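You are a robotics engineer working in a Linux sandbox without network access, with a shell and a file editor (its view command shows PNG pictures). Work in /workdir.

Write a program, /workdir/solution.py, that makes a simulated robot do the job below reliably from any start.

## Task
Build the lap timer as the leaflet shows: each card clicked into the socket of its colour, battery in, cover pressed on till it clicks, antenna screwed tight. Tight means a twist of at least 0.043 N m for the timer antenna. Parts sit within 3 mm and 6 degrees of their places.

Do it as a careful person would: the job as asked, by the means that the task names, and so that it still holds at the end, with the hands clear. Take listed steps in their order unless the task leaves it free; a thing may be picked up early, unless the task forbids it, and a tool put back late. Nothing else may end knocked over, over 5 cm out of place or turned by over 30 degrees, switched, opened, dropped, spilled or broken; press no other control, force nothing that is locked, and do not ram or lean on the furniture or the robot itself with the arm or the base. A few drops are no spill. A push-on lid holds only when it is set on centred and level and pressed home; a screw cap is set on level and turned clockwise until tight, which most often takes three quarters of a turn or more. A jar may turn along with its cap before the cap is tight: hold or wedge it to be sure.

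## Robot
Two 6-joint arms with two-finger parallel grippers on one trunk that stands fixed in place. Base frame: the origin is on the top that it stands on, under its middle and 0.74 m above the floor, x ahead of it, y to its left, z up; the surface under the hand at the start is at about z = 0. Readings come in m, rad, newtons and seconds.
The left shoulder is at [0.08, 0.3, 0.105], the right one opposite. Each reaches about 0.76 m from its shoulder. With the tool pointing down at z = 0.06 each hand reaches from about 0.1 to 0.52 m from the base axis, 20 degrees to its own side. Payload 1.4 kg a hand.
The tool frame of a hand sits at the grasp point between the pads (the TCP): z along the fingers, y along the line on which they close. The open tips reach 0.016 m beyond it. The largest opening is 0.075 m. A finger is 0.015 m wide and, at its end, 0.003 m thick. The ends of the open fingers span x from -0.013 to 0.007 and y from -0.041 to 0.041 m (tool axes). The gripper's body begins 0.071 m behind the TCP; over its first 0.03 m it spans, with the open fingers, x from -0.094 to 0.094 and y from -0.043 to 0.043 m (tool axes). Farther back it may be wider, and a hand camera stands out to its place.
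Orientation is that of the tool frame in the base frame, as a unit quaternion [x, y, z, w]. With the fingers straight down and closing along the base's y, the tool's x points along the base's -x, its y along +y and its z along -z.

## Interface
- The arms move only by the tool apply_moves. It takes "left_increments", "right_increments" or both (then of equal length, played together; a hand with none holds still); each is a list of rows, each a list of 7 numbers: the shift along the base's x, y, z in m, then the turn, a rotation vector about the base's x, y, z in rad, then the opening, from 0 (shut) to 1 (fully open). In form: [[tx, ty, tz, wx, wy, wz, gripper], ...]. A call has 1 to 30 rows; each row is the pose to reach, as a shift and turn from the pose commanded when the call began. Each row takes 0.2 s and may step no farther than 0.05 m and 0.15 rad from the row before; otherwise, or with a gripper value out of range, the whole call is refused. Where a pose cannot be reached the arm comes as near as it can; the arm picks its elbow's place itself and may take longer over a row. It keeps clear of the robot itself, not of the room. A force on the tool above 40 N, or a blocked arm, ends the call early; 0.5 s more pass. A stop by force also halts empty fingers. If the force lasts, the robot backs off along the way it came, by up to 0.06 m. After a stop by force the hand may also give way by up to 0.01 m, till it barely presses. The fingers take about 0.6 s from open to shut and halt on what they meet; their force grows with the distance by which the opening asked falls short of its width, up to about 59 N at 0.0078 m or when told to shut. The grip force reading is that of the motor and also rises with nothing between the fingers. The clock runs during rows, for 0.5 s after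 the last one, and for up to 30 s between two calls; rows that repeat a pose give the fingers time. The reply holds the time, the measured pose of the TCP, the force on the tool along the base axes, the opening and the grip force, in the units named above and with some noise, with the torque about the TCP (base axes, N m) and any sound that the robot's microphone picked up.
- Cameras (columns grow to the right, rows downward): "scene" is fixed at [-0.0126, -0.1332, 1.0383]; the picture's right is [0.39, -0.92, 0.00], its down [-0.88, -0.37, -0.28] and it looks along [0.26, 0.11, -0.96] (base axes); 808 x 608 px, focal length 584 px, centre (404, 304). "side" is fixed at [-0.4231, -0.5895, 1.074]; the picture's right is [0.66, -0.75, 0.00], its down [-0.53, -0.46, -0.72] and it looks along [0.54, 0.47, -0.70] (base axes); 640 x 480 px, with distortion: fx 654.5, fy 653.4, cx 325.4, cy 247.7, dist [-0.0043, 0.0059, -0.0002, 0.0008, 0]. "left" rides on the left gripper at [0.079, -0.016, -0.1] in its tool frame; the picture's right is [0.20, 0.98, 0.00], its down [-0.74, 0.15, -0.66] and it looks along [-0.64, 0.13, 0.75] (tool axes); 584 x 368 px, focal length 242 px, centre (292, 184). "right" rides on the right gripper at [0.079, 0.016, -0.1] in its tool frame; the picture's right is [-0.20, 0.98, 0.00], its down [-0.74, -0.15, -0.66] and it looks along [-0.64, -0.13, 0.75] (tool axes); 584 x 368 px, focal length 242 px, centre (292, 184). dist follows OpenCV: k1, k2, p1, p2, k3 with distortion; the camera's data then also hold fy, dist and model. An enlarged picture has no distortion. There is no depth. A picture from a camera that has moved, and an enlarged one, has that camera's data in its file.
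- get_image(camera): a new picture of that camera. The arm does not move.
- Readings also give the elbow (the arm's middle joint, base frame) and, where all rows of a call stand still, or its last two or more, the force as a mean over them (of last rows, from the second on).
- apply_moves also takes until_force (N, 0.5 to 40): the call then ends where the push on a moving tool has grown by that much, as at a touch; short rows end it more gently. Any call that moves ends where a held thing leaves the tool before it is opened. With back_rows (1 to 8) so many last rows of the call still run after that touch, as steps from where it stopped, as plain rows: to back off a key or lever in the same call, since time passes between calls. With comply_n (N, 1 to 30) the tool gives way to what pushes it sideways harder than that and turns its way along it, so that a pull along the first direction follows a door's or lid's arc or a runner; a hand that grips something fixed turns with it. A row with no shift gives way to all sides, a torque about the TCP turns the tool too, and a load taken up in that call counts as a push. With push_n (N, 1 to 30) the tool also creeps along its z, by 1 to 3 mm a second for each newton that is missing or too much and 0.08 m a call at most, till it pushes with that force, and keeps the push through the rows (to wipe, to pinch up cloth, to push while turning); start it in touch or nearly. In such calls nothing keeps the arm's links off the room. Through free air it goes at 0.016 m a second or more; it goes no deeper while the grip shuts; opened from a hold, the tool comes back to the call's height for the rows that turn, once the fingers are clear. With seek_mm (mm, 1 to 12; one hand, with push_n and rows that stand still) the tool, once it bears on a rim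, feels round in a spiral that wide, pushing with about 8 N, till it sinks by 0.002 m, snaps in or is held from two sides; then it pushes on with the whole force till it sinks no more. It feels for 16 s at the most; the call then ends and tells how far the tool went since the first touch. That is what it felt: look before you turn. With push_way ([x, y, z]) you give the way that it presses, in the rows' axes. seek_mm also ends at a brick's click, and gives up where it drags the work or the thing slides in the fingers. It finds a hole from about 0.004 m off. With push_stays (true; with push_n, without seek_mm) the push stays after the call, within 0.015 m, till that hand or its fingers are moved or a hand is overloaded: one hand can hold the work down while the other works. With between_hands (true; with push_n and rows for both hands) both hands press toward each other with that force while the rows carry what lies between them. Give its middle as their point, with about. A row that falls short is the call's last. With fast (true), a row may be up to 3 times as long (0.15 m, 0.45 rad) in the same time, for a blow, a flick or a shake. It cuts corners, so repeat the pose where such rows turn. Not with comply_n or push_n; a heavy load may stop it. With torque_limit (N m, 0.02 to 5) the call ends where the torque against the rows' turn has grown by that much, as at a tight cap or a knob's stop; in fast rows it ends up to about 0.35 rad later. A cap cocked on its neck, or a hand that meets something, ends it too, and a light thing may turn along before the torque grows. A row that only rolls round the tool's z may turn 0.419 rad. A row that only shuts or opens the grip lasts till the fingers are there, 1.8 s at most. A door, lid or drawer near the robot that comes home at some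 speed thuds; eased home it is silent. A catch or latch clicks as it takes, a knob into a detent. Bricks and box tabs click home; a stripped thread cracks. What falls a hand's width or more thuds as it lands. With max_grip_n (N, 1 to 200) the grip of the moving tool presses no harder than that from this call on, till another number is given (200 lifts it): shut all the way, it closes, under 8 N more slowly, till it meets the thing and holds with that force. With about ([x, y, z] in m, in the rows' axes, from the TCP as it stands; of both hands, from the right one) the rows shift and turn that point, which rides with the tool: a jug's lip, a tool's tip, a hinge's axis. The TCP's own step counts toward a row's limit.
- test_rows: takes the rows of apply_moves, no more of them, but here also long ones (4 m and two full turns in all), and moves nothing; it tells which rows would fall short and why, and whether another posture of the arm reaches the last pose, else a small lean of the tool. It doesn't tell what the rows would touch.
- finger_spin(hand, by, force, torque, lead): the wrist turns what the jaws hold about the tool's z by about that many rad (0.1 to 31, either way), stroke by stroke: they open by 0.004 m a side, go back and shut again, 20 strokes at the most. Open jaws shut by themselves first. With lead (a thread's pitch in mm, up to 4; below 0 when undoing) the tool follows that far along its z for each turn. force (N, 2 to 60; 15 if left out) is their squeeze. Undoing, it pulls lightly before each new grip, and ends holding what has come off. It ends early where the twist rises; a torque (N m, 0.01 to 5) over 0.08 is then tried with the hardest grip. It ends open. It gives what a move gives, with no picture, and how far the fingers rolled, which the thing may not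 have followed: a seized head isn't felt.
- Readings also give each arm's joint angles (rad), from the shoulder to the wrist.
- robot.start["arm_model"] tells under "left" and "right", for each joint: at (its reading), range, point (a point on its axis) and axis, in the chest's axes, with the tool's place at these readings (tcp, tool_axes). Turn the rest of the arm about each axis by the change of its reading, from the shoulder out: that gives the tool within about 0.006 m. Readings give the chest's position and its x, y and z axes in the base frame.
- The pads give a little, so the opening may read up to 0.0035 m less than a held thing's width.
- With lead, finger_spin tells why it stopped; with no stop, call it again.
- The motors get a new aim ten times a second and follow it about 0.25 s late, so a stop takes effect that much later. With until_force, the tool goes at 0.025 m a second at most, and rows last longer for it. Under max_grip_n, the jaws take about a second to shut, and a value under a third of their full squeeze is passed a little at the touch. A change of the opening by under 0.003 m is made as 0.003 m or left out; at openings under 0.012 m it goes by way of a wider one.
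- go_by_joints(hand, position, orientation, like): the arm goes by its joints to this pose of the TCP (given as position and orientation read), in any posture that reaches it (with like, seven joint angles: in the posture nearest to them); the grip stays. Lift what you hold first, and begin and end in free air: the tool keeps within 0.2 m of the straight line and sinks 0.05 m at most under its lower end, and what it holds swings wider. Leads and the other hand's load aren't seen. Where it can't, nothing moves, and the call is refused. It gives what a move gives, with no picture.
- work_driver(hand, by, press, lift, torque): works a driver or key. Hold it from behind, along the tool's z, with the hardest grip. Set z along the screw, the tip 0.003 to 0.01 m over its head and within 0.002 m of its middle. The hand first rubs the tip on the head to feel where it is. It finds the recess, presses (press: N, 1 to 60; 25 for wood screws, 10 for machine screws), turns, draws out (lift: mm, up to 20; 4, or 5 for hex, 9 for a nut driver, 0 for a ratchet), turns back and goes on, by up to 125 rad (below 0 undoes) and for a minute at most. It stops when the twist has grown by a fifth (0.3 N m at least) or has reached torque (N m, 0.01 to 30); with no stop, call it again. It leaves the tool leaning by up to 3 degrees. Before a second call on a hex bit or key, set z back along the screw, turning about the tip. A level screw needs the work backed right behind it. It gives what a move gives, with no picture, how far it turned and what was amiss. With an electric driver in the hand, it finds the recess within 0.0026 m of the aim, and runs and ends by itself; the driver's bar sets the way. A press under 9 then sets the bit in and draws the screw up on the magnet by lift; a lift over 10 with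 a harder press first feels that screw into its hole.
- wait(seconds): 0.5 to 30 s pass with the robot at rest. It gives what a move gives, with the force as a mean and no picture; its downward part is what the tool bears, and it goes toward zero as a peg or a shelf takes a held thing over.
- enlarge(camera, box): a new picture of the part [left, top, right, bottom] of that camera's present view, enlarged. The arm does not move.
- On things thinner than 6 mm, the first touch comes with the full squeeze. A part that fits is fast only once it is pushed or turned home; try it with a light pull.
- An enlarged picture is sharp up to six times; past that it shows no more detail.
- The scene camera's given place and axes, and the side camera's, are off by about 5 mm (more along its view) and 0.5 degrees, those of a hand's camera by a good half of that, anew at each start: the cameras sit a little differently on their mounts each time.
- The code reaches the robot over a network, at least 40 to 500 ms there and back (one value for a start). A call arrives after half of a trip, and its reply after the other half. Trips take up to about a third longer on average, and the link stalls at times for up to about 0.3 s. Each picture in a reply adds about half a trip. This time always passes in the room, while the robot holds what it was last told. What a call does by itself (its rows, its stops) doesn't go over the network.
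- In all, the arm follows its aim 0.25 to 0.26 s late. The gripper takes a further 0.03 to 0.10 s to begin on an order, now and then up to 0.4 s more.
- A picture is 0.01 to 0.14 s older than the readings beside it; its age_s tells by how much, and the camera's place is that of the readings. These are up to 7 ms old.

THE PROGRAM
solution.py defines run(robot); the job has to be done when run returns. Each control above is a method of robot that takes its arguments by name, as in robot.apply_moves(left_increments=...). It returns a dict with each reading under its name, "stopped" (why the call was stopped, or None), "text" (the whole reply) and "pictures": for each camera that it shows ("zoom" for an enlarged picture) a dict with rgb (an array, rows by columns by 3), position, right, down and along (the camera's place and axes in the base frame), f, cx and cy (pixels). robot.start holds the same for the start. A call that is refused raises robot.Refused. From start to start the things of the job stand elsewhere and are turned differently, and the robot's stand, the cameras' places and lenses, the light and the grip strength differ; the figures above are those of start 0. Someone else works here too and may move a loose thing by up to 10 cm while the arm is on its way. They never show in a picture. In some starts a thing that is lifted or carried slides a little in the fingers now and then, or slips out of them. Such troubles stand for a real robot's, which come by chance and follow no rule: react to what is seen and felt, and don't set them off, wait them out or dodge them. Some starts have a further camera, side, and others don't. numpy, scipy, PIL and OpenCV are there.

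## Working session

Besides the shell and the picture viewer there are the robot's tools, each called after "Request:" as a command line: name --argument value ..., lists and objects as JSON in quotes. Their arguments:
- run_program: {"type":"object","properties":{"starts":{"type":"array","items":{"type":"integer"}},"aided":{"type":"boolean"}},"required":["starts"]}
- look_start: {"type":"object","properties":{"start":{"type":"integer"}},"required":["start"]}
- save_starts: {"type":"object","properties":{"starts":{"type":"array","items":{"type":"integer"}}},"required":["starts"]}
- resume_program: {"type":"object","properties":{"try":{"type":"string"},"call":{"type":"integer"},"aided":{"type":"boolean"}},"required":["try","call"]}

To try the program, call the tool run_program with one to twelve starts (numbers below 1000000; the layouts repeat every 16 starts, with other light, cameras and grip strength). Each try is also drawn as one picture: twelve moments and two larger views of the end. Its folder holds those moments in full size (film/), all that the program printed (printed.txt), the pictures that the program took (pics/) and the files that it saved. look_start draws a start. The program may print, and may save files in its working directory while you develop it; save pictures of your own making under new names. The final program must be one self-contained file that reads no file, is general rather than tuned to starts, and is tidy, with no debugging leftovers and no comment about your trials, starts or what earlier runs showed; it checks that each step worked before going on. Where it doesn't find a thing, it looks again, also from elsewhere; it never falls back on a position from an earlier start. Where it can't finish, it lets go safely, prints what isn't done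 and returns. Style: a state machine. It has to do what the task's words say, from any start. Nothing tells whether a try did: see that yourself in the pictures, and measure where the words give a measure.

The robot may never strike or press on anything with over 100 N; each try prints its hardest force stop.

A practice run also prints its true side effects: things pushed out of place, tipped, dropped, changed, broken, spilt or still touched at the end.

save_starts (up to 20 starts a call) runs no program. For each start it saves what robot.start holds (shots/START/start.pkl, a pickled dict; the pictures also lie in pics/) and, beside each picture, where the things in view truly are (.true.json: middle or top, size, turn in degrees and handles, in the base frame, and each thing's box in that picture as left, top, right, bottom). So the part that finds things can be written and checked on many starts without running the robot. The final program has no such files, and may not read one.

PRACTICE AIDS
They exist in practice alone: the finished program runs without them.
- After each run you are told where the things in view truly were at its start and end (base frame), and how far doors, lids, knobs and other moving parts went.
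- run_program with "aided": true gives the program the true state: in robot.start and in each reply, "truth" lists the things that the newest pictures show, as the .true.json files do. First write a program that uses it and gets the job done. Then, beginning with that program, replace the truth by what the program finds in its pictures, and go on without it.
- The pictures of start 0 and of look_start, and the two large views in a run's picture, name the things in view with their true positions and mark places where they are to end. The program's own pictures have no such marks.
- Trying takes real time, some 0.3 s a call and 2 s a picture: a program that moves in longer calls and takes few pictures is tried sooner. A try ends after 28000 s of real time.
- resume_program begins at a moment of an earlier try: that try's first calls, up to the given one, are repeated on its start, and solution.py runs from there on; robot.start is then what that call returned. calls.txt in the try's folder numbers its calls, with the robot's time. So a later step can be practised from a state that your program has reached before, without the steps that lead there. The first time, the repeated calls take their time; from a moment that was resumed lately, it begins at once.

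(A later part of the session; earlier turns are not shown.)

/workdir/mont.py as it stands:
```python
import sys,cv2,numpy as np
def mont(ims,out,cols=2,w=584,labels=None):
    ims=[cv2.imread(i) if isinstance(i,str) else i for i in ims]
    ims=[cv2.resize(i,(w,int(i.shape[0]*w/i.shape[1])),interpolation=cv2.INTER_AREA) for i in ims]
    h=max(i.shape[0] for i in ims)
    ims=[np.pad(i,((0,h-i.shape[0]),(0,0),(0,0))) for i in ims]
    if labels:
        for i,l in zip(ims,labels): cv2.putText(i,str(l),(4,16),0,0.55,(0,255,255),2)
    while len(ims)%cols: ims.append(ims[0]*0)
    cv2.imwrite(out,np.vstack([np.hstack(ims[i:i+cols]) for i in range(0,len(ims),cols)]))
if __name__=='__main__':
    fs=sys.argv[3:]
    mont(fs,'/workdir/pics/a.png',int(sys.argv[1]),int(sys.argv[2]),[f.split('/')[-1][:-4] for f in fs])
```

```bash
cd /workdir; cat src/p7*.py; ls runs; ls dev
```

```text
# --------------------------------------------------------------------------------------------- job

State = enum.Enum('State', 'SURVEY CALIBRATE CHOOSE FIND APPROACH GRASP LAY_DOWN HAND_OVER ALIGN PRESS SCREW CHECK RECOVER FINISH')
MOST_VISITS = 10  # to any one state for any one part
TIGHTENING = .06  # N m


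class Job:
    """The state machine. Each state is the method of its name and returns the next state."""

    def __init__(self, robot):
        self.robot = robot
        self.timer, self.holder = make_timer(), make_holder()
        self.parts = [make_card(colour) for colour in CARD_COLOURS] + [make_battery(), make_cover(), make_antenna()]
        self.things = [self.timer, self.holder, *self.parts]
        self.arms = self.left, self.right = [Arm(robot, side, self.things) for side in ('left', 'right')]
        self.left.other, self.right.other = self.right, self.left
        self.eyes = Eyes(robot, self.arms, self.timer, self.things)
        self.planner = Planner(self.left, self.right, self.timer, self.things)
        self.part = self.grip = self.seat = self.failed = None
        self.visits = Counter()

    def run(self):
        state = State.SURVEY
        while state is not State.FINISH and self.visits[state, self.part] < MOST_VISITS:
            self.visits[state, self.part] += 1
            try:
                state = getattr(self, state.name.lower())()
            except (Trouble, self.robot.Refused) as trouble:
                print(f'Trying again, as {trouble}.')
                self.failed, state = self.failed if state is State.RECOVER else state, State.RECOVER
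        self.finish()

    # Getting to know the bench

    def survey(self):
        """Folds the arms away and finds everything on the bench."""
        if self.eyes.overview is None:
            for arm in self.arms:
                arm.play(arm.spaced([arm.joints, arm.joints - (0, .14, 0, 0, 0, 0), REST], .04))
        self.eyes.look_over()
        if self.eyes.find([self.timer], thorough=False):
            raise Trouble('the timer is not in sight')
        self.eyes.anchor_fixed()
        self.eyes.look_over()
        self.eyes.find_obstacles()
        self.eyes.find([self.holder, *self.parts], thorough=False)
        return State.CALIBRATE

    def calibrate(self):
        self.eyes.calibrate()
        return State.CHOOSE

    def choose(self):
        """Takes the next part in the leaflet's order, and follows any that have been moved."""
        waiting = [part for part in self.parts if not part.fitted]
        if not waiting:
            return State.FINISH
        self.part = waiting[0]
        moved = self.eyes.look_over([part for part in waiting if part.pose is not None])
        for part in moved:
            part.pose = None
        self.eyes.find(moved, thorough=False)
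        return State.FIND if self.part.pose is None else State.APPROACH

    def find(self):
        if self.eyes.find([self.part]):
            raise Trouble(f'the {self.part.name} is not in sight')
        return State.APPROACH

    # Picking up

    def approach(self):
        """Brings a hand over the part and sees from there how it lies."""
        part = self.part
        for arm in self.arms:
            arm.correction = arm.stand
        grip = self.grip = self.planner.best_grip(part)
        for _ in range(4):
            arm = grip.arm
            arm.other.rest()
            arm.opening = grip.opening
            arm.travel(arm.solve([shift(z=HOVER) @ grip.tool], spare=0)[0])
            seen = self.eyes.examine(self.eyes.on[arm], part, part.pose, 15 * MM, part.fallen)
            if seen.quality < .5:
                self.planner.avoid(grip)
                return State.FIND
            drift = seen.pose[:3, 3] - part.pose[:3, 3]
            trusted = np.array([np.linalg.norm(drift[:2]) < 15 * MM] * 2 + [abs(drift[Z]) < 9 * MM])
            local = frame(origin=-drift * trusted)
            part.pose, arm.correction = local @ seen.pose, local @ arm.correction
            grip = self.grip = self.planner.best_grip(part)
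            distance, angle = apart(arm.tool, shift(z=HOVER) @ grip.tool)
            if grip.arm is arm and distance < 15 * MM and angle < 15 * DEG:
                return State.GRASP
        raise Trouble(f'there is no steady view of the {part.name}')

    def grasp(self):
        """Comes down, closes on the part and lifts it."""
        part, grip, arm = self.part, self.grip, self.grip.arm
        arm.opening = grip.opening
        arm.glide(shift(z=HOVER * .7) @ grip.tool)
        arm.glide(shift(z=1.5) @ grip.tool)
        arm.settle(grip.tool)
        arm.grip(0, max_grip_n=part.squeeze)
        if abs(arm.width - grip.width + MM) > 4 * MM:
            raise Trouble(f'the {arm.side} hand missed the {part.name}')
        arm.held, arm.in_hand, arm.held_width = part, grip.in_hand, grip.width
        arm.glide(shift(z=HOVER) @ grip.tool)
        self.eyes.measure_held(arm)
        arm.correction = arm.stand
        return self.onward(arm) if grip.direct else State.LAY_DOWN

    def onward(self, arm):
        return State.HAND_OVER if arm is self.right else State.ALIGN

    def lay_down(self):
        """Sets the part down where the proper hand can take it."""
        arm = self.left if self.left.held else self.right
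        arm.other.rest()
        tool = self.planner.free_place(arm)
        arm.travel(arm.solve([shift(z=HOVER) @ tool])[0])
        self.eyes.measure_held(arm)
        tool = shift(z=.5 - carry(tool @ arm.in_hand, surface(arm.held))[:, Z].min() / MM) @ tool
        arm.glide(shift(z=2) @ tool)
        with contextlib.suppress(Blocked):
            arm.settle(tool, 1.5 * MM)
        self.let_go(arm, 7 * MM)
        arm.glide(shift(z=HOVER) @ arm.tool)
        upright = abs(self.part.pose[Z, Z]) > .95
        self.part.pose = levelled(self.part.pose, self.part.height) if upright else None
        self.part.fallen = not upright
        return State.APPROACH if upright else State.FIND

    @staticmethod
    def let_go(arm, gap):
        arm.held.pose, arm.held = arm.tool @ arm.in_hand, None
        arm.grip(arm.held_width + 2 * gap)

    def hand_over(self):
        """The left hand takes the card by its faces from the right hand."""
        left, right, card = self.left, self.right, self.part
        left.rest()
        giving, taking = self.planner.meeting()
        right.travel(giving)
        left.opening = 26 * MM
        left.travel(taking)
        self.eyes.measure_held(right)
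        pose = right.tool @ right.in_hand
        for standoff in (22, 0):
            view = self.eyes.on[left].look(surroundings(card, pose, 14 * MM))
            seen = fit([view], card.shape, pose, (3, 3, 3, 1, 1, 1), enough=.6)
            if seen.quality < .4:
                raise Trouble(f'the left hand does not see the {card.name}')
            pose = seen.pose
            left.settle(pose @ FACE_GRIP @ shift(z=-standoff), 3 * MM if standoff else MM)
        left.grip(0, max_grip_n=200)
        if abs(left.width - 10 * MM) > 4 * MM:
            raise Trouble(f'the left hand missed the {card.name}')
        self.let_go(right, 8 * MM)
        left.held, left.in_hand, left.held_width = card, inv(FACE_GRIP), 11 * MM
        right.glide(right.tool @ shift(z=-STANDOFF))
        left.glide(left.tool @ shift(z=-20))
        self.eyes.measure_held(left)
        return State.ALIGN

    # Fitting

    def over_seat(self, height):
        """The left tool's pose that holds the part so many mm above its seat."""
        return shift(z=height) @ self.seat @ inv(self.left.in_hand)

    def height(self):
        """How many mm the part in the left hand is above its seat."""
        return ((self.left.tool @ self.left.in_hand)[Z, 3] - self.seat[Z, 3]) / MM

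    def align(self):
        """Holds the part just over its seat, as seen from both hands."""
        part, left, right = self.part, self.left, self.right
        self.seat = self.planner.seat_for(part, left.in_hand)
        if self.seat is None:
            return State.LAY_DOWN
        distance, angle = apart(left.tool, self.over_seat(lead_in(part)))
        if distance > 15 * MM or angle > 10 * DEG:
            right.rest()
            left.travel(left.solve([self.over_seat(lead_in(part))], spare=0)[0])
            lookout = self.planner.lookout(part, self.seat)
            if lookout is not None:
                right.travel(lookout)
        self.eyes.measure_held(left)
        left.settle(self.over_seat(lead_in(part) - 5), 4 * MM)
        left.glide(self.over_seat(part.engage + 7))
        for _ in range(4):
            seen = self.eyes.measure_at_timer(part, left.tool @ left.in_hand, self.eyes.doubt_in(left))
            if seen.quality < .35:
                raise Trouble(f'the {part.name} is not seen in the hand')
            left.in_hand = inv(left.tool) @ seen.pose
            distance, angle = apart(seen.pose, shift(z=part.engage + 5) @ self.seat)
            if distance < 3.5 * MM and angle < 2 * DEG:
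                left.settle(self.over_seat(part.engage + 2), .5 * MM, left.in_hand)
                return State.SCREW if part.kind == 'antenna' else State.PRESS
            left.settle(self.over_seat(part.engage + 5), 1.5 * MM)
        raise Trouble(f'the {part.name} does not line up')

    def press(self):
        """Pushes the part home; if it bears on the rim, feels round for the opening."""
        part, left = self.part, self.left
        left.heard = ''
        left.glide(self.over_seat(0), 2 * MM)
        log('   down', six(inv(self.seat) @ left.tool @ left.in_hand), left.reply['left_force'])
        for effort in ({'push_n': part.push}, {'push_n': part.push + 7, 'seek_mm': 3}):
            left.play([left.aim] * 10, push_way=[0, 0, -1], **effort)
            log('   pushed', effort, six(inv(self.seat) @ left.tool @ left.in_hand), left.reply['left_force'])
            if self.height() < 1.5 and (part.kind == 'battery' or 'snap' in left.heard or 'click' in left.heard):
                self.let_go(left, 4 * MM)
                left.glide(shift(z=35) @ left.tool)
                return State.CHECK
        if self.height() < 0:
            self.let_go(left, 4 * MM)
            left.glide(shift(z=35) @ left.tool)
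            return State.CHECK
        raise Trouble(f'the {part.name} did not go home')

    def screw(self):
        part, left = self.part, self.left
        left.glide(self.over_seat(0), 2 * MM)
        log('   down', six(inv(self.seat) @ left.tool @ left.in_hand), left.reply['left_force'])
        left.play([left.aim] * 5, push_n=part.push)
        log('   pushed', six(inv(self.seat) @ left.tool @ left.in_hand), left.reply['left_force'])
        self.eyes.measure_at_timer(part, left.tool @ left.in_hand, (1, 1, 1, 2, 2, 2))
        left.held = None
        for _ in range(3):
            reply = self.robot.finger_spin(hand='left', by=6, force=10, torque=TIGHTENING, lead=1)
            left.take(reply, False)
            log('   spun', six(inv(self.seat) @ left.tool @ left.in_hand), reply['left_force'], reply['left_torque'], reply['left_width'])
            self.eyes.measure_at_timer(part, self.seat, (3, 3, 3, 5, 5, 5))
        left.opening = 35 * MM
        left.glide(shift(z=35) @ left.tool)
        part.pose, part.fitted = self.seat, True
        return State.CHOOSE

    def check(self):
        """Sees that the part sits in its place. If it does not, it is taken up again."""
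        part = self.part
        seen = self.eyes.measure_at_timer(part, self.seat, (3, 3, 3, 5, 5, 5))
        log('   check', seen.quality, six(inv(self.seat) @ seen.pose))
        distance, angle = apart(self.seat, seen.pose)
        if seen.quality > .3 and distance < 2.8 * MM and angle < 5.5 * DEG:
            part.pose, part.fitted = self.seat, True
            return State.CHOOSE
        part.pose, part.fallen = seen.pose, True
        return State.APPROACH if seen.quality > .3 else State.FIND

    # When things go wrong

    def recover(self):
        """Draws the hands back and picks the job up again from what they hold."""
        if self.part is None:
            return self.failed
        if self.failed in (State.APPROACH, State.GRASP) and self.grip:
            self.planner.avoid(self.grip)
        for arm in self.arms:
            self.withdraw(arm)
        holder = next((arm for arm in self.arms if arm.held), None)
        if holder is None:
            return State.CHOOSE if self.part.fitted else State.FIND
        fit_to_go_on = self.planner.is_direct(holder, self.part, holder.in_hand) and self.failed is not State.LAY_DOWN
        return self.onward(holder) if fit_to_go_on and self.visits[self.onward(holder), self.part] % 3 else State.LAY_DOWN

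    def withdraw(self, arm):
        """Opens an empty hand, and backs a hand away from whatever it is at."""
        if not arm.held and arm.opening == 0:
            arm.grip(min(arm.width + 16 * MM, FULL_OPENING))
        if arm.clearance(arm.joints) < 15 * MM:
            way = shift(z=30) @ arm.tool if arm.tool[Z, Z] < -.9 else arm.tool @ shift(z=-STANDOFF)
            if arm.solve([way], spare=.01) is not None:
                arm.glide(way)

    def finish(self):
        """Leaves the hands empty and clear, and tells what is not done."""
        for step in [self.lay_down] * 2 + [self.left.rest, self.right.rest] * 2:
            with contextlib.suppress(Trouble, self.robot.Refused):
                for arm in self.arms:
                    self.withdraw(arm)
                if step != self.lay_down or self.left.held or self.right.held:
                    step()
        missing = [part.name for part in self.parts if not part.fitted]
        print('Not fitted: ' + ', '.join(missing) + '.' if missing else 'The lap timer is built.')


def run(robot):
    Job(robot).run()
002_start1
003_start9
004_start9
005_start13
006_start7
009_start7
010_start13
010_start2
010_start20
010_start7
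011_start13
011_start7
012_start4
013_start4
014_start4
015_start4
016_start4
017_start11
017_start15
017_start4
017_start6
a1.py
a2.py
b1.py
base0.py
bundle.py
c1.py
cal1.py
cal2.py
debug.py
e1.py
e2.py
e3.py
e4.py
e5.py
f1.py
f2.py
finger.pkl
h1.py
k1.py
load.py
o1.py
pl1.py
poses.pkl
rect.py
s1.py
s1a.txt
s1b.txt
sc1.py
show.py
sub.py
t1.py
t2.py
t3.py
timer.pkl
timers.pkl
truth.py
vis0.py
x1.py
x2.py
x3.py
```

```bash
cd /workdir; ls runs/017_start11 | head -30; cat runs/017_start11/calls.txt | tail -60 | cut -c1-260; cat dev/show.py dev/load.py dev/truth.py
```

```text
calls.txt
film
film.png
fits.pkl
log.txt
pics
plays.pkl
printed.txt
solution.py
v001.pkl
v001.png
v002.pkl
v002.png
v003.pkl
v003.png
v004.pkl
v004.png
v005.pkl
v005.png
v006.pkl
v006.png
v007.pkl
v007.png
v008.pkl
v008.png
v009.pkl
v009.png
v010.pkl
v010.png
v011.pkl
222 463.9 s apply_moves
223 469.1 s apply_moves
224 469.2 s enlarge
225 471.4 s apply_moves
226 472.7 s apply_moves
227 472.8 s enlarge
228 473.1 s enlarge
229 473.5 s enlarge
230 478.1 s apply_moves
231 478.9 s apply_moves
232 479.7 s apply_moves
233 480.4 s apply_moves
234 481.2 s apply_moves
235 482.4 s apply_moves
236 485.0 s apply_moves
237 486.0 s apply_moves
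238 487.6 s apply_moves
239 487.6 s enlarge
240 487.9 s enlarge
241 488.3 s enlarge
242 497.0 s go_by_joints
243 504.5 s apply_moves
244 508.5 s apply_moves
245 508.6 s enlarge
246 512.1 s apply_moves
247 512.2 s enlarge
248 514.5 s apply_moves
249 514.6 s enlarge
250 518.9 s apply_moves
251 520.3 s apply_moves
252 521.4 s apply_moves
253 522.2 s apply_moves
254 523.0 s apply_moves
255 525.8 s apply_moves
256 527.4 s apply_moves
257 527.4 s enlarge
258 531.8 s apply_moves
259 531.8 s enlarge
260 533.2 s apply_moves
261 534.0 s apply_moves
262 534.1 s enlarge
263 534.3 s enlarge
264 536.9 s apply_moves
265 538.3 s apply_moves
266 539.9 s apply_moves
267 539.9 s enlarge
268 540.2 s enlarge
269 615.7 s finger_spin
270 615.8 s enlarge
271 616.0 s enlarge
272 677.6 s finger_spin
273 677.7 s enlarge
274 677.9 s enlarge
275 747.5 s finger_spin
276 747.6 s enlarge
277 747.8 s enlarge
278 750.4 s apply_moves
279 751.8 s apply_moves
280 752.6 s go_by_joints
281 755.8 s apply_moves
# usage: show.py run fit#... : draws fits on their views
exec(open('/workdir/dev/load.py').read())
SH={t.name:t.shape for t in [make_timer(),make_holder(),make_battery(),make_cover(),make_antenna()]+[make_card(c) for c in CARD_COLOURS]}
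def loadview(run,vid,pose=None):
    d=pickle.load(open(f'{run}/v{vid:03d}.pkl','rb')); pic=dict(d['pic'],rgb=cv2.imread(f'{run}/v{vid:03d}.png')[...,::-1])
    scr=[]
    if d['screens']:
        for p,m in d['screens']:
            w=min(d['hands'],key=lambda h:apart(inv(d['pose'])@h[1],p)[0])[0]; scr.append((hand_shape(w),p,m))
    return View(pic,d['gains'],d['pose'] if pose is None else pose,scr,d.get('balls',np.zeros((0,4))))
def loadfit(run,k):
    f=pickle.load(open(f'{run}/fits.pkl','rb'))[k]
    return f,[loadview(run,v,p) for v,p,_ in f['views']]
if __name__=='__main__':
    run=glob.glob('/workdir/runs/*'+sys.argv[1])[-1]; ims=[]
    for k in sys.argv[2:]:
        if k[0]=='v': ims.append(cv2.imread(f'{run}/v{int(k[1:]):03d}.png')); continue
        f,views=loadfit(run,int(k))
        for v in views: ims.append(draw(v,SH[f['name']],f['result'][0],others=[(SH[n],p) for n,p in f['others']]))
    mont(ims,'/workdir/pics/a.png',min(len(ims),2) if len(ims)<5 else 3,584 if len(ims)<5 else 480)
import sys,pickle,time; sys.path.append('/workdir')
from mont import mont
import glob
for f in sorted(glob.glob('/workdir/src/p*.py')): exec(compile(open(f).read(),f,'exec'))
np.set_printoptions(precision=4,suppress=True,linewidth=200)
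def draw(view,shape,pose,im=None,others=()):
    if im is None: im=np.clip(view.rgb,0,255).astype(np.uint8)[...,::-1].copy()
    placed=inv(view.pose)@pose; pts=shape.outline(inv(placed)[:3,3])[0]; seen=carry(placed,pts)
    keep=view.uncovered(seen,others)
    e=measure_edges(view,shape,pose,1*MM,others)
    if e is None: return im
    for u,o,k,s in zip(view.pixel(seen[keep]),*e[1:]):
        cv2.circle(im,tuple(int(a) for a in (u-.5)*16),12,(255,255,0) if k>.15 and abs(o)<max(1.2,.35*MM*s) else (255,0,255),-1,cv2.LINE_AA,4)
    return im
import json,glob,pickle
def truth(n):
    out={}
    for f in sorted(glob.glob(f'/workdir/shots/{n}/**/*.true.json',recursive=True)):
        for t in json.load(open(f))['things']: out.setdefault(t['name']+('2' if t['name']=='black thumb nut' and t['name'] in out and out[t['name']]['centre']!=t['centre'] else ''),t)
    return out
def start(n): return pickle.load(open(f'/workdir/shots/{n}/start.pkl','rb'))
```

```bash
cd /workdir; cat runs/017_start11/log.txt | cut -c1-230 | tail -150
```

```text
      fit#49 [50] timer q 0.53 n 179 moved [ 1.1 -2.3  0.1 -0.2 -0.1 -0.3] at [192.9 143.    0.1] 0.3s
      fit#50 [49, 50] battery q 0.76 n 111 moved [ 0.9  0.2  0.8  0.1 -0.9 -0.2] at [195.1  70.5  37.5] 0.1s
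PRESS battery t=171 real=275
   down [-0.  -0.2  8.5 -0.3  0.1  0.1] [0.0, 1.1, 10.2]
   pushed {'push_n': 12} [-0.3 -0.4  8.2 -0.2  0.3  0.3] [0.1, 0.8, 13.1]
    note left 192.1 ['the left tool went since the first touch: [-0.0008, 0.0, -0.0008]'] None
   pushed {'push_n': 19, 'seek_mm': 3} [ 0.2 -0.1  7.4 -2.9  2.8 -0.8] [-0.3, -0.6, 9.7]
  !! Trouble('the battery did not go home')
RECOVER battery t=192 real=301
ALIGN battery t=194 real=303
      fit#51 [51] battery q 0.76 n 74 moved [-0.6 -0.2 -0.2 -0.2 -3.1  0.2] at [196.   69.6  68.2] 0.4s
      fit#52 [52] timer q 0.75 n 186 moved [ 0.1  0.1  0.1 -0.  -0.  -0. ] at [195.3 144.    0.1] 0.2s
      fit#53 [53] timer q 0.58 n 185 moved [ 1.1 -2.3  0.1 -0.4 -0.1 -0.3] at [192.9 143.    0.1] 0.2s
      fit#54 [52, 53] battery q 0.69 n 110 moved [ 1.   0.2  0.8 -0.  -0.8 -0.3] at [194.8  71.2  37.2] 1.3s
PRESS battery t=212 real=333
   down [-0.6  0.6  9.   0.2 -0.1  0.2] [-0.2, 2.9, 11.0]
   pushed {'push_n': 12} [-1.4  0.1  8.3 -0.   0.3  0.3] [-0.1, 1.8, 12.2]
    note left 233.7 ['the left tool went since the first touch: [-0.0003, -0.0004, 0.0003]'] None
   pushed {'push_n': 19, 'seek_mm': 3} [-2.1  0.2  8.9 -2.8  2.9 -0.2] [1.7, -0.6, 8.5]
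  !! Trouble('the battery did not go home')
RECOVER battery t=234 real=364
LAY_DOWN battery t=235 real=367
      fit#55 [54] battery q 0.77 n 75 moved [-0.9 -0.2 -0.6  0.  -1.3  0. ] at [125.6 -10.7  48.6] 0.5s
    grip left 0.038 -> 0.0381 0.2
APPROACH battery t=252 real=394
    grip plan left score 9.5 direct True open 0.038 tilt 12 [ 0.126 -0.016  0.028]
      fit#56 [55] battery q 0.83 n 126 moved [-1.2  0.5 -3.1  0.9  0.3 -5.3] at [129.  -17.8   7.9] 0.8s
    grip plan left score 9.5 direct True open 0.038 tilt 12 [ 0.126 -0.016  0.028]
GRASP battery t=254 real=399
    grip left 0 -> 0.0233 30.8
      fit#57 [56] battery q 0.79 n 72 moved [-1.   0.1  1.  -0.1  0.7  0.3] at [127.6 -17.1  49.3] 0.3s
ALIGN battery t=262 real=410
      fit#58 [57] battery q 0.76 n 71 moved [ 0.5  0.1  0.3 -0.1 -0.7  0.2] at [198.   68.1  69.3] 0.4s
      fit#59 [58] timer q 0.79 n 182 moved [ 0.8  0.5 -0.8 -0.1 -0.4  0.2] at [195.7 143.2  -0.8] 0.3s
      fit#60 [59] timer q 0.53 n 146 moved [-1.7  1.1 -0.9  0.2 -0.3  0.2] at [196.3 145.8  -0.9] 0.2s
      fit#61 [58, 59] battery q 0.71 n 110 moved [ 1.   0.1  1.1 -0.1 -1.4  0.3] at [194.7  70.1  38.8] 0.1s
      fit#62 [60] timer q 0.79 n 181 moved [-0.2  0.   0.4 -0.  -0.1  0.1] at [195.2 144.3   0.4] 0.2s
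      fit#63 [61] timer q 0.55 n 139 moved [ 0.   0.1 -0.3  0.1 -0.1 -0. ] at [195.3 144.   -0.3] 0.2s
      fit#64 [60, 61] battery q 0.65 n 107 moved [-0.5 -0.1 -0.3  0.3  2.3 -0.3] at [195.2  68.5  34.1] 1.1s
      fit#65 [62] timer q 0.79 n 184 moved [ 0.7 -0.5 -0.2  0.   0.  -0.2] at [194.7 143.4  -0.2] 0.2s
      fit#66 [63] timer q 0.56 n 145 moved [ 0.  -0.  -0.1  0.  -0.   0. ] at [195.1 144.1  -0.1] 0.2s
      fit#67 [62, 63] battery q 0.69 n 112 moved [ 0.   0.  -0.  -0.1  0.2  0. ] at [197.2  68.8  34.9] 1.1s
PRESS battery t=284 real=453
   down [ 0.   0.9  0.3  0.1 -0.5 -0.3] [-0.1, 0.6, 3.4]
   pushed {'push_n': 12} [ 0.1  0.4 -0.4 -0.  -0.1 -0.1] [0.4, 0.3, 12.6]
    grip left 0.032 -> 0.0322 0.1
CHECK battery t=291 real=462
      fit#68 [64] timer q 0.84 n 206 moved [-0.4  0.4  0.1 -0.  -0.1  0.1] at [195.6 144.4   0.1] 0.2s
      fit#69 [65] timer q 0.65 n 144 moved [ 0.2  0.1  0.6 -0.2  0.2  0. ] at [195.3 143.9   0.6] 0.2s
      fit#70 [64, 65] battery q 0.81 n 163 moved [ 0.2  0.2 -0.3 -0.2 -0.9 -0.8] at [195.3  68.6  21.7] 0.1s
   check 0.8109452736318408 [ 0.2  0.2 -0.3 -0.2 -0.9 -0.8]
CHOOSE battery t=291 real=464
APPROACH cover t=302 real=476
    grip plan left score 9.5 direct True open 0.068 tilt 12 [ 0.161 -0.13   0.032]
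      fit#71 [67] cover q 0.43 n 214 moved [ 0.8 -0.4 -0.6  0.3  0.1 -2.2] at [ 163.7 -131.4   17.9] 2.7s
      fit#72 [67] cover q 0.43 n 214 moved [-1.7  0.9 -0.6  0.3  0.2  0.2] at [ 163.7 -131.4   17.9] 2.6s
FIND cover t=308 real=488
      fit#73 [69] cover q 0.93 n 717 moved [-1.3 -0.  -3.8 -0.9 -0.1 -2.4] at [ 163.2 -130.3   14.7] 0.2s
APPROACH cover t=318 real=499
    grip plan left score 9.5 direct True open 0.068 tilt 12 [ 0.161 -0.13   0.032]
      fit#74 [70] cover q 0.41 n 206 moved [ 0.8 -0.5 -0.5  0.3  0.2 -2.2] at [ 163.6 -131.4   18. ] 3.3s
      fit#75 [70] cover q 0.41 n 206 moved [-1.6  0.9 -0.5  0.3  0.2  0.2] at [ 163.6 -131.4   18. ] 2.1s
FIND cover t=325 real=512
      fit#76 [72] cover q 0.93 n 718 moved [-1.3 -0.  -3.9 -0.9 -0.1 -2.4] at [ 163.2 -130.3   14.6] 0.1s
APPROACH cover t=335 real=523
    grip plan right score 6.0 direct False open 0.068 tilt 0 [ 0.161 -0.13   0.031]
      fit#77 [73] cover q 0.73 n 388 moved [ 1.1 -0.7 -0.8  0.3  0.1 -2.3] at [ 163.4 -131.    17.7] 2.2s
      fit#78 [73] cover q 0.73 n 388 moved [-1.4  0.6 -0.8  0.3  0.1  0.1] at [ 163.4 -131.    17.7] 2.7s
    grip plan right score 6.0 direct False open 0.068 tilt 0 [ 0.161 -0.13   0.031]
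GRASP cover t=345 real=538
    grip right 0 -> 0.0536 26.2
      fit#79 [74] cover q 0.52 n 290 moved [-0.6  0.1 -0.2  0.3  0.3 -0.2] at [ 161.8 -132.8   57.2] 2.0s
LAY_DOWN cover t=359 real=552
      fit#80 [75] cover q 0.64 n 356 moved [0.  0.1 0.  0.1 0.  0. ] at [ 187.2 -128.4   56.4] 1.4s
    grip right 0.068 -> 0.0677 0.0
APPROACH cover t=369 real=567
    grip plan left score 9.9 direct True open 0.068 tilt 0 [ 0.188 -0.124  0.031]
      fit#81 [76] cover q 0.48 n 263 moved [ 1.5 -1.1 -0.8  0.2 -0.2 -1.2] at [ 187.3 -125.3   17.7] 3.2s
      fit#82 [76] cover q 0.48 n 263 moved [ 1.3  0.9 -0.8  0.2 -0.2  0.2] at [ 187.3 -125.3   17.7] 3.5s
FIND cover t=386 real=587
      fit#83 [78] cover q 0.90 n 691 moved [-1.9  0.1 -3.8  0.  -0.2 -1.2] at [ 187.9 -124.3   14.7] 0.1s
APPROACH cover t=400 real=599
    grip plan left score 9.5 direct True open 0.068 tilt 12 [ 0.186 -0.124  0.032]
      fit#84 [79] cover q 0.39 n 201 moved [-0.9 -1.1 -0.7  0.2  0.1 -1.1] at [ 187.9 -125.1   17.8] 3.1s
      fit#85 [79] cover q 0.39 n 201 moved [-1.1  0.9 -0.7  0.2  0.1  0.1] at [ 187.9 -125.1   17.8] 3.4s
FIND cover t=406 real=612
      fit#86 [81] cover q 0.90 n 695 moved [-1.9 -0.  -3.7  0.  -0.1 -1.3] at [ 187.9 -124.1   14.8] 0.1s
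APPROACH cover t=416 real=622
    grip plan left score 9.3 direct True open 0.068 tilt 0 [ 0.188 -0.124  0.031]
      fit#87 [82] cover q 0.40 n 206 moved [15.6  0.2 -0.2  0.3 -0.1 -1. ] at [ 187.3 -124.8   18.3] 2.9s
      fit#88 [82] cover q 0.40 n 206 moved [-0.5  0.8 -0.2  0.3 -0.1  0.3] at [ 187.3 -124.8   18.3] 2.5s
FIND cover t=423 real=634
      fit#89 [84] cover q 0.91 n 702 moved [-1.9  0.1 -3.8  0.  -0.1 -1.2] at [ 187.9 -124.3   14.7] 0.1s
APPROACH cover t=433 real=645
    grip plan left score 10.0 direct True open 0.068 tilt 0 [ 0.186 -0.124  0.031]
      fit#90 [85] cover q 0.52 n 271 moved [ 1.5 -0.5 -0.5  0.3 -0.2 -1.1] at [ 187.5 -125.5   18. ] 1.9s
      fit#91 [85] cover q 0.52 n 271 moved [-0.7  1.3 -0.5  0.3 -0.2  0.1] at [ 187.5 -125.5   18. ] 1.9s
    grip plan left score 9.9 direct True open 0.068 tilt 0 [ 0.186 -0.124  0.031]
GRASP cover t=443 real=659
    grip left 0 -> 0.0536 26.9
      fit#92 [86] cover q 0.57 n 307 moved [ 1.2 -0.2  0.1  0.2 -0.2 -0.1] at [ 186.  -124.1   52.8] 1.1s
ALIGN cover t=459 real=674
      fit#93 [87] cover q 0.42 n 223 moved [-0. -0.  0.  0.  0. -0.] at [196.2 134.   82.3] 1.3s
      fit#94 [89] timer q 1.00 n 8 moved [ 0.   0.8 -0.1  0.   0.   0. ] at [196.  144.1  -0.1] 0.2s
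      fit#95 [90] timer q 0.78 n 121 moved [-1.  -0.9 -0.9  0.2  0.   0.1] at [194.3 145.1  -0.9] 0.3s
      fit#96 [88, 90] cover q 0.63 n 445 moved [ 0.6 -0.6  1.9  0.2 -0.2 -0.6] at [194.8 134.5  47.5] 3.7s
PRESS cover t=481 real=712
   down [ 0.  -0.2  2.2 -0.1 -0.1 -0.2] [-0.1, -1.5, 4.4]
    note left 485.0 ['heard: snap'] None
   pushed {'push_n': 22} [ 0.4 -0.4  0.2  0.2 -0.4 -0.2] [-0.1, -2.2, 20.7]
    grip left 0.062 -> 0.0614 0.1
CHECK cover t=488 real=718
      fit#97 [92] timer q 1.00 n 9 moved [ 0.   0.6 -0.1  0.   0.   0.1] at [195.7 144.1  -0.1] 0.2s
      fit#98 [93] timer q 0.71 n 85 moved [-0.2  0.4 -0.5  0.1 -0.  -0.1] at [195.6 144.3  -0.5] 0.2s
      fit#99 [91, 93] cover q 0.66 n 498 moved [ 0.4  0.4  0.5  0.1 -0.4 -0.2] at [195.7 134.6  35.5] 7.8s
   check 0.664886515353805 [ 0.4  0.4  0.5  0.1 -0.4 -0.2]
CHOOSE cover t=488 real=730
APPROACH antenna t=508 real=748
    grip plan left score 10.0 direct True open 0.031 tilt 0 [0.313 0.237 0.081]
      fit#100 [95] antenna q 0.85 n 108 moved [-0.5 -1.2 -1.   3.8 -1.1  1.8] at [312.  236.2  44. ] 0.0s
    grip plan left score 9.9 direct True open 0.031 tilt 0 [0.313 0.237 0.081]
      fit#101 [96] antenna q 0.82 n 102 moved [-0.1  0.9 -2.6  4.5  0.3 -0.1] at [312.4 236.8  42.4] 1.0s
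    grip plan left score 9.8 direct True open 0.031 tilt 5 [0.313 0.234 0.081]
GRASP antenna t=514 real=759
    grip left 0 -> 0.0155 21.7
      fit#102 [97] antenna q 0.87 n 84 moved [ 0.5 -0.  -2.4 -2.   0.3 -0. ] at [312.6 235.2  79. ] 0.0s
ALIGN antenna t=527 real=770
      fit#103 [98] antenna q 0.63 n 62 moved [ 0.  -0.5  0.4 -0.2  0.3  0. ] at [195.9 254.7  88.2] 0.5s
      fit#104 [100] timer q 0.92 n 108 moved [-0.6 -0.3 -0.5 -0.   0.2 -0.1] at [194.9 144.7  -0.5] 0.5s
      fit#105 [99, 100] antenna q 0.64 n 89 moved [ 0.  -0.3  0.1 -0.2  0.1  0. ] at [193.2 254.2  73.5] 1.8s
SCREW antenna t=537 real=785
   down [-0.5 -1.6  2.  -0.4  0.1  0.1] [-0.3, -0.1, 4.7]
   pushed [-0.6 -1.7  2.  -0.4  0.1  0.1] [0.0, -1.2, 4.4]
      fit#106 [102] timer q 0.91 n 108 moved [-0.2  0.9 -0.4 -0.1  0.1  0.2] at [196.  144.2  -0.4] 0.2s
      fit#107 [101, 102] antenna q 0.63 n 89 moved [-0.1  1.  -0.   1.8  0.1  0. ] at [194.  254.2  64.2] 0.1s
    note left 615.7 ['fingers rolled: 6.004', 'strokes: 4'] None
   spun [ 1.1 -2.  -2.8  0.3 -1.1 20. ] [0.2, 0.6, 0.0] [-0.02, -0.01, 0.02] 0.0751
      fit#108 [104] timer q 0.86 n 97 moved [-0.1 -0.5 -0.2 -0.   0.1  0. ] at [194.7 144.2  -0.2] 0.3s
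      fit#109 [103, 104] antenna q 0.59 n 126 moved [-0.4  0.1 -0.8 -0.3 -0.2  0.4] at [195.  253.9  61.2] 4.1s
    note left 677.6 ['fingers rolled: 6.004', 'strokes: 6'] None
   spun [ 1.  -0.7 -6.9 -0.2 -1.4 31.4] [-1.0, 1.2, 0.7] [-0.07, -0.03, 0.02] 0.0692
      fit#110 [106] timer q 1.00 n 86 moved [ 0.5 -0.2 -0.  -0.1  0.1 -0. ] at [195.  143.6  -0. ] 0.2s
      fit#111 [105, 106] antenna q 0.50 n 127 moved [-1.   0.3 -2.4 -0.1 -0.4 -1.1] at [195.4 254.4  59.6] 2.8s
    note left 747.5 ['fingers rolled: 3.735', 'strokes: 4'] None
   spun [ -0.5  -3.6 -14.6  -0.1  -0.2  -0.9] [0.3, 1.2, -1.1] [-0.02, 0.0, 0.07] 0.0751
      fit#112 [108] timer q 0.92 n 107 moved [-0.4 -0.2 -0.2 -0.   0.2 -0.2] at [195.  144.5  -0.2] 0.2s
      fit#113 [107, 108] antenna q 0.74 n 95 moved [-0.6 -0.6 -0.9  1.6 -0.2 -0.1] at [194.4 254.4  61.1] 0.1s
CHOOSE antenna t=750 real=975
FINISH antenna t=750 real=975
end real 979
```

```bash
cd /workdir; cp solution.py dev/last_solution.py; cat > solution.py <<'EOF'
import numpy as np, json
from scipy.spatial.transform import Rotation as R
def show(robot):
    r = robot.get_image(camera='left')
    for t in r.get('truth', {}).get('things', []) if isinstance(r.get('truth'), dict) else r.get('truth', []):
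        if 'antenna' in t['name']: print('   TRUE', {k: v for k, v in t.items() if k != 'box'})
def run(robot):
    s = robot.start
    p0, q0 = np.array(s['left_position']), np.array(s['left_orientation']); j0 = s['left_joint angles']
    print('start', p0, q0, j0)
    show(robot)
    for k in range(8):
        r = robot.finger_spin(hand='left', by=3, force=10, torque=.06, lead=.7)
        if k == 0: print(r['text']); print(list(r))
        print(k, r['clock'], [l for l in r['text'].split('\n') if not l.startswith(('right_', 'chest', 'left_', 'clock'))], r['stopped'], (np.array(r['left_position']) - p0).round(4), r['left_torque'], r['left_width'], r['left_joint angles'][-1])
        show(robot)
        r = robot.go_by_joints(hand='left', position=(p0 + [0, 0, .001]).tolist(), orientation=q0.tolist(), like=j0)
        print('   back', (np.array(r['left_position']) - p0).round(4))
EOF
```

```text
(no output)
```

Request:
resume_program --try "017_start11" --call 266 --aided true

```text
start 11: the program ran to its end; ended at 905 s after 25 calls; force stops 0; side effects: none; picture: runs/018_start11/film.png
truly, at the start (base frame, m): timer battery middle [0.136, -0.029, 0.011], turned -123.0 degrees; red receiver card middle [0.299, 0.337, 0.006], turned 173.0 degrees; yellow receiver card middle [0.391, 0.299, 0.006], turned 81.0 degrees; green receiver card middle [0.323, -0.066, 0.006], turned -90.0 degrees; blue receiver card middle [0.259, 0.275, 0.006], turned -109.0 degrees; white controller card middle [0.393, 0.023, 0.006], turned -3.0 degrees; timer cover middle [0.161, -0.133, 0.019], turned -18.0 degrees; timer antenna middle [0.312, 0.232, 0.045], turned -90.0 degrees; black thumb nut middle [0.225, -0.306, 0.11], turned -90.0 degrees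; propeller guard middle [0.225, -0.388, 0.111], turned -90.0 degrees; broken red propeller middle [0.234, -0.382, 0.071], turned -145.0 degrees; spinner nut middle [0.225, -0.388, 0.086], turned -90.0 degrees; card holder middle [0.312, 0.136, 0.007], turned -90.0 degrees; black thumb nut middle [0.225, -0.47, 0.11], turned -90.0 degrees; thrust rig leaflet middle [0.524, -0.52, 0.133], turned -90.0 degrees; lap timer leaflet middle [0.524, 0.05, 0.133], turned -90.0 degrees
truly, at the end (base frame, m): timer battery middle [0.195, 0.066, 0.024], turned -91.0 degrees; red receiver card middle [0.299, 0.337, 0.006], turned 173.0 degrees; yellow receiver card middle [0.391, 0.299, 0.006], turned 81.0 degrees; green receiver card middle [0.323, -0.066, 0.006], turned -90.0 degrees; blue receiver card middle [0.259, 0.275, 0.006], turned -109.0 degrees; white controller card middle [0.393, 0.023, 0.006], turned -3.0 degrees; timer cover middle [0.195, 0.132, 0.037], turned 90.0 degrees; timer antenna middle [0.195, 0.251, 0.063], turned 161.0 degrees; black thumb nut middle [0.225, -0.47, 0.11], turned -90.0 degrees; propeller guard middle [0.225, -0.388, 0.111], turned -90.0 degrees; spinner nut middle [0.225, -0.388, 0.086], turned -90.0 degrees; broken red propeller middle [0.234, -0.382, 0.071], turned -145.0 degrees; black thumb nut middle [0.225, -0.306, 0.11], turned -90.0 degrees; card holder middle [0.312, 0.136, 0.007], turned -90.0 degrees; green test propeller middle [0.172, -0.695, 0.023], turned -90.0 degrees; propeller peg middle [0.172, -0.695, 0.013], turned -90.0 degrees
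 'tilt': 0, 'foot_top_z': [0.024, 0.106]}
   back [-0.0035  0.0013 -0.0004]
1 600.4 ['fingers rolled: 3.002', 'strokes: 4'] None [ 0.0024 -0.0023 -0.0067] [0.0, 0.04, -0.01] 0.0692 -0.026
   TRUE {'name': 'timer antenna', 'centre': [0.195, 0.251, 0.065], 'size': [0.017, 0.016, 0.082], 'yaw': -179.0, 'tilt': 0, 'foot_top_z': [0.024, 0.106]}
   back [-0.0012  0.0001 -0.0023]
2 659.9 ['fingers rolled: 3.002', 'strokes: 3'] None [ 0.0004 -0.0016 -0.0016] [0.03, 0.03, 0.01] 0.0751 -0.805
   TRUE {'name': 'timer antenna', 'centre': [0.195, 0.251, 0.064], 'size': [0.017, 0.016, 0.082], 'yaw': 10.0, 'tilt': 0, 'foot_top_z': [0.023, 0.105]}
   back [-0.0032  0.0012  0.0001]
3 690.0 ['fingers rolled: 3.002', 'strokes: 3'] None [ 0.0016 -0.0014  0.0004] [0.05, 0.01, 0.02] 0.0466 -0.829
   TRUE {'name': 'timer antenna', 'centre': [0.195, 0.251, 0.064], 'size': [0.017, 0.016, 0.082], 'yaw': -158.0, 'tilt': 0, 'foot_top_z': [0.023, 0.105]}
   back [-0.0035  0.0011  0.    ]
4 741.0 ['fingers rolled: 3.002', 'strokes: 3'] None [ 0.0002 -0.0044 -0.0051] [0.05, 0.0, -0.01] 0.0751 -0.794
   TRUE {'name': 'timer antenna', 'centre': [0.195, 0.251, 0.064], 'size': [0.017, 0.016, 0.082], 'yaw': 31.0, 'tilt': 0, 'foot_top_z': [0.023, 0.105]}
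   back [-0.0025  0.001  -0.0004]
5 799.5 ['fingers rolled: 1.885', 'strokes: 4', 'stopped: the twist at the wrist rose to the torque asked for'] the twist at the wrist rose to the torque asked for [ 0.002  -0.0017 -0.0002] [-0.01, 0.01, -0.01] 0.0747 0.045
   TRUE {'name': 'timer antenna', 'centre': [0.195, 0.251, 0.063], 'size': [0.017, 0.016, 0.082], 'yaw': -77.0, 'tilt': 0, 'foot_top_z': [0.022, 0.104]}
   back [0.0017 0.     0.0009]
6 887.9 ['fingers rolled: 2.112', 'strokes: 4', 'stopped: the twist at the wrist rose to the torque asked for'] the twist at the wrist rose to the torque asked for [-0.0007 -0.0031 -0.0064] [-0.02, 0.0, 0.0] 0.0747 0.66
   TRUE {'name': 'timer antenna', 'centre': [0.195, 0.251, 0.063], 'size': [0.017, 0.016, 0.082], 'yaw': 161.0, 'tilt': 0, 'foot_top_z': [0.022, 0.104]}
   back [-0.0009  0.0001 -0.0013]
7 904.2 ['fingers rolled: 0.262', 'strokes: 2', 'stopped: the twist at the wrist rose to the torque asked for'] the twist at the wrist rose to the torque asked for [ 0.0002 -0.0005 -0.0004] [-0.01, -0.02, -0.04] 0.0266 -0.377
   TRUE {'name': 'timer antenna', 'centre': [0.195, 0.251, 0.063], 'size': [0.017, 0.016, 0.082], 'yaw': 161.0, 'tilt': 0, 'foot_top_z': [0.022, 0.104]}
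   back [-0.0016  0.0006 -0.0006]
```

```bash
cd /workdir; tail -5 runs/018_start11/calls.txt; head -c 2500 runs/018_start11/printed.txt
```

```text
287 888.0 s get_image
288 889.1 s go_by_joints
289 904.2 s finger_spin
290 904.3 s get_image
291 905.2 s go_by_joints
start [0.1939 0.253  0.1093] [ 0.249  0.969 -0.01   0.002] [0.36, -0.34, 0.0, 2.168, 1.309, 1.552, -0.143]
   TRUE {'name': 'timer antenna', 'centre': [0.195, 0.251, 0.066], 'size': [0.017, 0.016, 0.082], 'yaw': 160.0, 'tilt': 0, 'foot_top_z': [0.025, 0.107]}
clock: 556.1
left_position: [0.1957, 0.2512, 0.1064]
left_orientation: [0.643, 0.765, -0.011, -0.005]
left_force: [0.5, -0.4, -0.4]
left_mean force: [0.55, 0.45, -0.39]
left_torque: [-0.01, 0.03, 0.01]
left_width: 0.0255
left_grip_force: 0.1
left_joint angles: [0.553, -0.382, 0.0, 2.206, 1.332, 1.552, -0.845]
left_elbow: [-0.007, 0.341, 0.3499]
right_position: [0.2007, -0.4418, 0.2264]
right_orientation: [0.368, 0.874, -0.12, 0.293]
right_force: [0.4, 0.5, -0.2]
right_mean force: [-0.2, 0.04, -0.56]
right_torque: [0.02, -0.05, 0.01]
right_width: 0.0677
right_grip_force: 0.1
right_joint angles: [-0.792, -0.604, 0.0, 1.908, 1.194, 1.569, 0.005]
right_elbow: [-0.0308, -0.2069, 0.3219]
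chest position: [0.0002, 0.0, 0.1052]
chest axes: [[1.0, 0.0, 0.0], [0.0, 1.0, 0.0], [0.0, 0.0, 1.0]]
fingers rolled: 3.002
strokes: 3
['stopped', 'text', 'clock', 'left_position', 'left_orientation', 'left_force', 'left_mean force', 'left_torque', 'left_width', 'left_grip_force', 'left_joint angles', 'left_elbow', 'right_position', 'right_orientation', 'right_force', 'right_mean force', 'right_torque', 'right_width', 'right_grip_force', 'right_joint angles', 'right_elbow', 'chest position', 'chest axes', 'fingers rolled', 'strokes', 'truth', 'pictures']
0 556.1 ['fingers rolled: 3.002', 'strokes: 3'] None [ 0.0018 -0.0018 -0.0029] [-0.01, 0.03, 0.01] 0.0255 -0.845
   TRUE {'name': 'timer antenna', 'centre': [0.195, 0.251, 0.065], 'size': [0.017, 0.016, 0.082], 'yaw': -10.0, 'tilt': 0, 'foot_top_z': [0.024, 0.106]}
   back [-0.0035  0.0013 -0.0004]
1 600.4 ['fingers rolled: 3.002', 'strokes: 4'] None [ 0.0024 -0.0023 -0.0067] [0.0, 0.04, -0.01] 0.0692 -0.026
   TRUE {'name': 'timer antenna', 'centre': [0.195, 0.251, 0.065], 'size': [0.017, 0.016, 0.082], 'yaw': -179.0, 'tilt': 0, 'foot_top_z': [0.024, 0.106]}
   back [-0.0012  0.0001 -0.0023]
2 659.9 ['fingers rolled: 3.002', 'strokes: 3'] None [ 0.0004 -0.0016 -0.0016] [0.03, 0.03, 0.01] 0.0751 -0.805
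   TRUE {'name': 'timer antenna', 'centre': [0.195, 0.251, 0.064], 'size': [0.017, 0.016, 0.082], 'yaw': 10.0, 'tilt': 0, 'foot_top_z': [0.023, 0.105]}
   back [-0.0032  0.0012  0.0001]
3 690.0 ['fingers rolled: 3.002', 'strokes: 3'] None [ 0.0016 -0.0014  0.0004] [0.05, 0.01
```

```bash
cd /workdir; cat > solution.py <<'EOF'
import numpy as np, json
def show(robot):
    r = robot.get_image(camera='left')
    for t in r.get('truth', {}).get('things', []) if isinstance(r.get('truth'), dict) else r.get('truth', []):
        if 'antenna' in t['name']: print('   TRUE', t['centre'], t['yaw'], t['tilt'])
def run(robot):
    s = robot.start
    p0, q0 = np.array([0.1939, 0.253,  0.1093]), np.array([ 0.249,  0.969, -0.01,   0.002]); j0 = [0.36, -0.34, 0.0, 2.168, 1.309, 1.552, -0.143]
    q0 /= np.linalg.norm(q0)
    for by, force, torque in ((-.5, 15, .03), (-.5, 15, .045), (1, 15, .08), (1, 15, .08), (-.5, 15, .06), (1, 20, .12), (1, 20, .2), (1, 20, .3), (1, 20, .5)):
        r = robot.finger_spin(hand='left', by=by, force=force, torque=torque, lead=np.sign(by) * 1.)
        print(by, force, torque, r['clock'], [l for l in r['text'].split('\n') if not l.startswith(('right_', 'chest', 'left_', 'clock'))], (np.array(r['left_position']) - p0).round(4), r['left_torque'])
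        show(robot)
        r = robot.go_by_joints(hand='left', position=(p0 + [.001, -.001, .001]).tolist(), orientation=q0.tolist(), like=j0)
EOF
```

```text
(no output)
```

Request:
resume_program --try "018_start11" --call 291 --aided true

```text
start 11: the program ran to its end; ended at 1085 s after 27 calls; force stops 0; side effects: none; picture: runs/019_start11/film.png
truly, at the start (base frame, m): timer battery middle [0.136, -0.029, 0.011], turned -123.0 degrees; red receiver card middle [0.299, 0.337, 0.006], turned 173.0 degrees; yellow receiver card middle [0.391, 0.299, 0.006], turned 81.0 degrees; green receiver card middle [0.323, -0.066, 0.006], turned -90.0 degrees; blue receiver card middle [0.259, 0.275, 0.006], turned -109.0 degrees; white controller card middle [0.393, 0.023, 0.006], turned -3.0 degrees; timer cover middle [0.161, -0.133, 0.019], turned -18.0 degrees; timer antenna middle [0.312, 0.232, 0.045], turned -90.0 degrees; black thumb nut middle [0.225, -0.306, 0.11], turned -90.0 degrees; propeller guard middle [0.225, -0.388, 0.111], turned -90.0 degrees; broken red propeller middle [0.234, -0.382, 0.071], turned -145.0 degrees; spinner nut middle [0.225, -0.388, 0.086], turned -90.0 degrees; card holder middle [0.312, 0.136, 0.007], turned -90.0 degrees; black thumb nut middle [0.225, -0.47, 0.11], turned -90.0 degrees; thrust rig leaflet middle [0.524, -0.52, 0.133], turned -90.0 degrees; lap timer leaflet middle [0.524, 0.05, 0.133], turned -90.0 degrees
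truly, at the end (base frame, m): red receiver card middle [0.299, 0.337, 0.006], turned 173.0 degrees; yellow receiver card middle [0.391, 0.299, 0.006], turned 81.0 degrees; green receiver card middle [0.323, -0.066, 0.006], turned -90.0 degrees; blue receiver card middle [0.259, 0.275, 0.006], turned -109.0 degrees; white controller card middle [0.393, 0.023, 0.006], turned -3.0 degrees; timer cover middle [0.195, 0.132, 0.037], turned 90.0 degrees; timer antenna middle [0.195, 0.251, 0.063], turned 160.0 degrees; black thumb nut middle [0.225, -0.47, 0.11], turned -90.0 degrees; propeller guard middle [0.225, -0.388, 0.111], turned -90.0 degrees; spinner nut middle [0.225, -0.388, 0.086], turned -90.0 degrees; broken red propeller middle [0.234, -0.382, 0.071], turned -145.0 degrees; black thumb nut middle [0.225, -0.306, 0.11], turned -90.0 degrees; card holder middle [0.312, 0.136, 0.007], turned -90.0 degrees; green test propeller middle [0.172, -0.695, 0.023], turned -90.0 degrees; propeller peg middle [0.172, -0.695, 0.013], turned -90.0 degrees; thrust rig leaflet middle [0.524, -0.52, 0.133], turned -90.0 degrees
-0.5 15 0.03 951.5 ['fingers rolled: -0.017', 'strokes: 2', 'stopped: the twist at the wrist rose to the torque asked for'] [-0.0029 -0.0011 -0.0033] [0.02, 0.02, 0.02]
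   TRUE [0.195, 0.251, 0.063] 163.0 0
-0.5 15 0.045 966.9 ['fingers rolled: -0.017', 'strokes: 2', 'stopped: the twist at the wrist rose to the torque asked for'] [ 0.0006 -0.0009 -0.0001] [-0.03, 0.0, 0.03]
   TRUE [0.195, 0.251, 0.063] 165.0 0
1 15 0.08 980.0 ['fingers rolled: 0.262', 'strokes: 2', 'stopped: the twist at the wrist rose to the torque asked for'] [ 0.0015 -0.0014 -0.0002] [0.0, -0.03, 0.02]
   TRUE [0.195, 0.251, 0.063] 161.0 0
1 15 0.08 993.4 ['fingers rolled: 0.017', 'strokes: 2', 'stopped: the twist at the wrist rose to the torque asked for'] [ 0.0003 -0.0005 -0.0005] [-0.02, -0.01, 0.01]
   TRUE [0.195, 0.251, 0.063] 161.0 0
-0.5 15 0.06 1006.0 ['fingers rolled: -0.017', 'strokes: 2', 'stopped: the twist at the wrist rose to the torque asked for'] [-0.0009 -0.0001 -0.0005] [-0.01, 0.02, 0.04]
   TRUE [0.195, 0.251, 0.063] 165.0 0
1 20 0.12 1019.1 ['fingers rolled: 0.244', 'strokes: 2', 'stopped: the twist at the wrist rose to the torque asked for'] [ 0.0006 -0.0005 -0.0003] [-0.02, 0.0, -0.02]
   TRUE [0.195, 0.251, 0.063] 161.0 0
1 20 0.2 1064.0 ['fingers rolled: 0.977', 'strokes: 2', 'stopped: the twist at the wrist rose to the torque asked for'] [ 0.0004 -0.0002 -0.0005] [-0.01, 0.0, 0.02]
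   TRUE [0.195, 0.251, 0.063] 160.0 0
1 20 0.3 1076.0 ['fingers rolled: 0.995', 'strokes: 1'] [ 0.0003 -0.0039 -0.0003] [-0.03, -0.01, 0.02]
   TRUE [0.195, 0.251, 0.063] 160.0 0
1 20 0.5 1083.9 ['fingers rolled: 0.995', 'strokes: 1'] [ 0.0007 -0.0038 -0.0005] [-0.02, 0.0, 0.01]
   TRUE [0.195, 0.251, 0.063] 160.0 0
```

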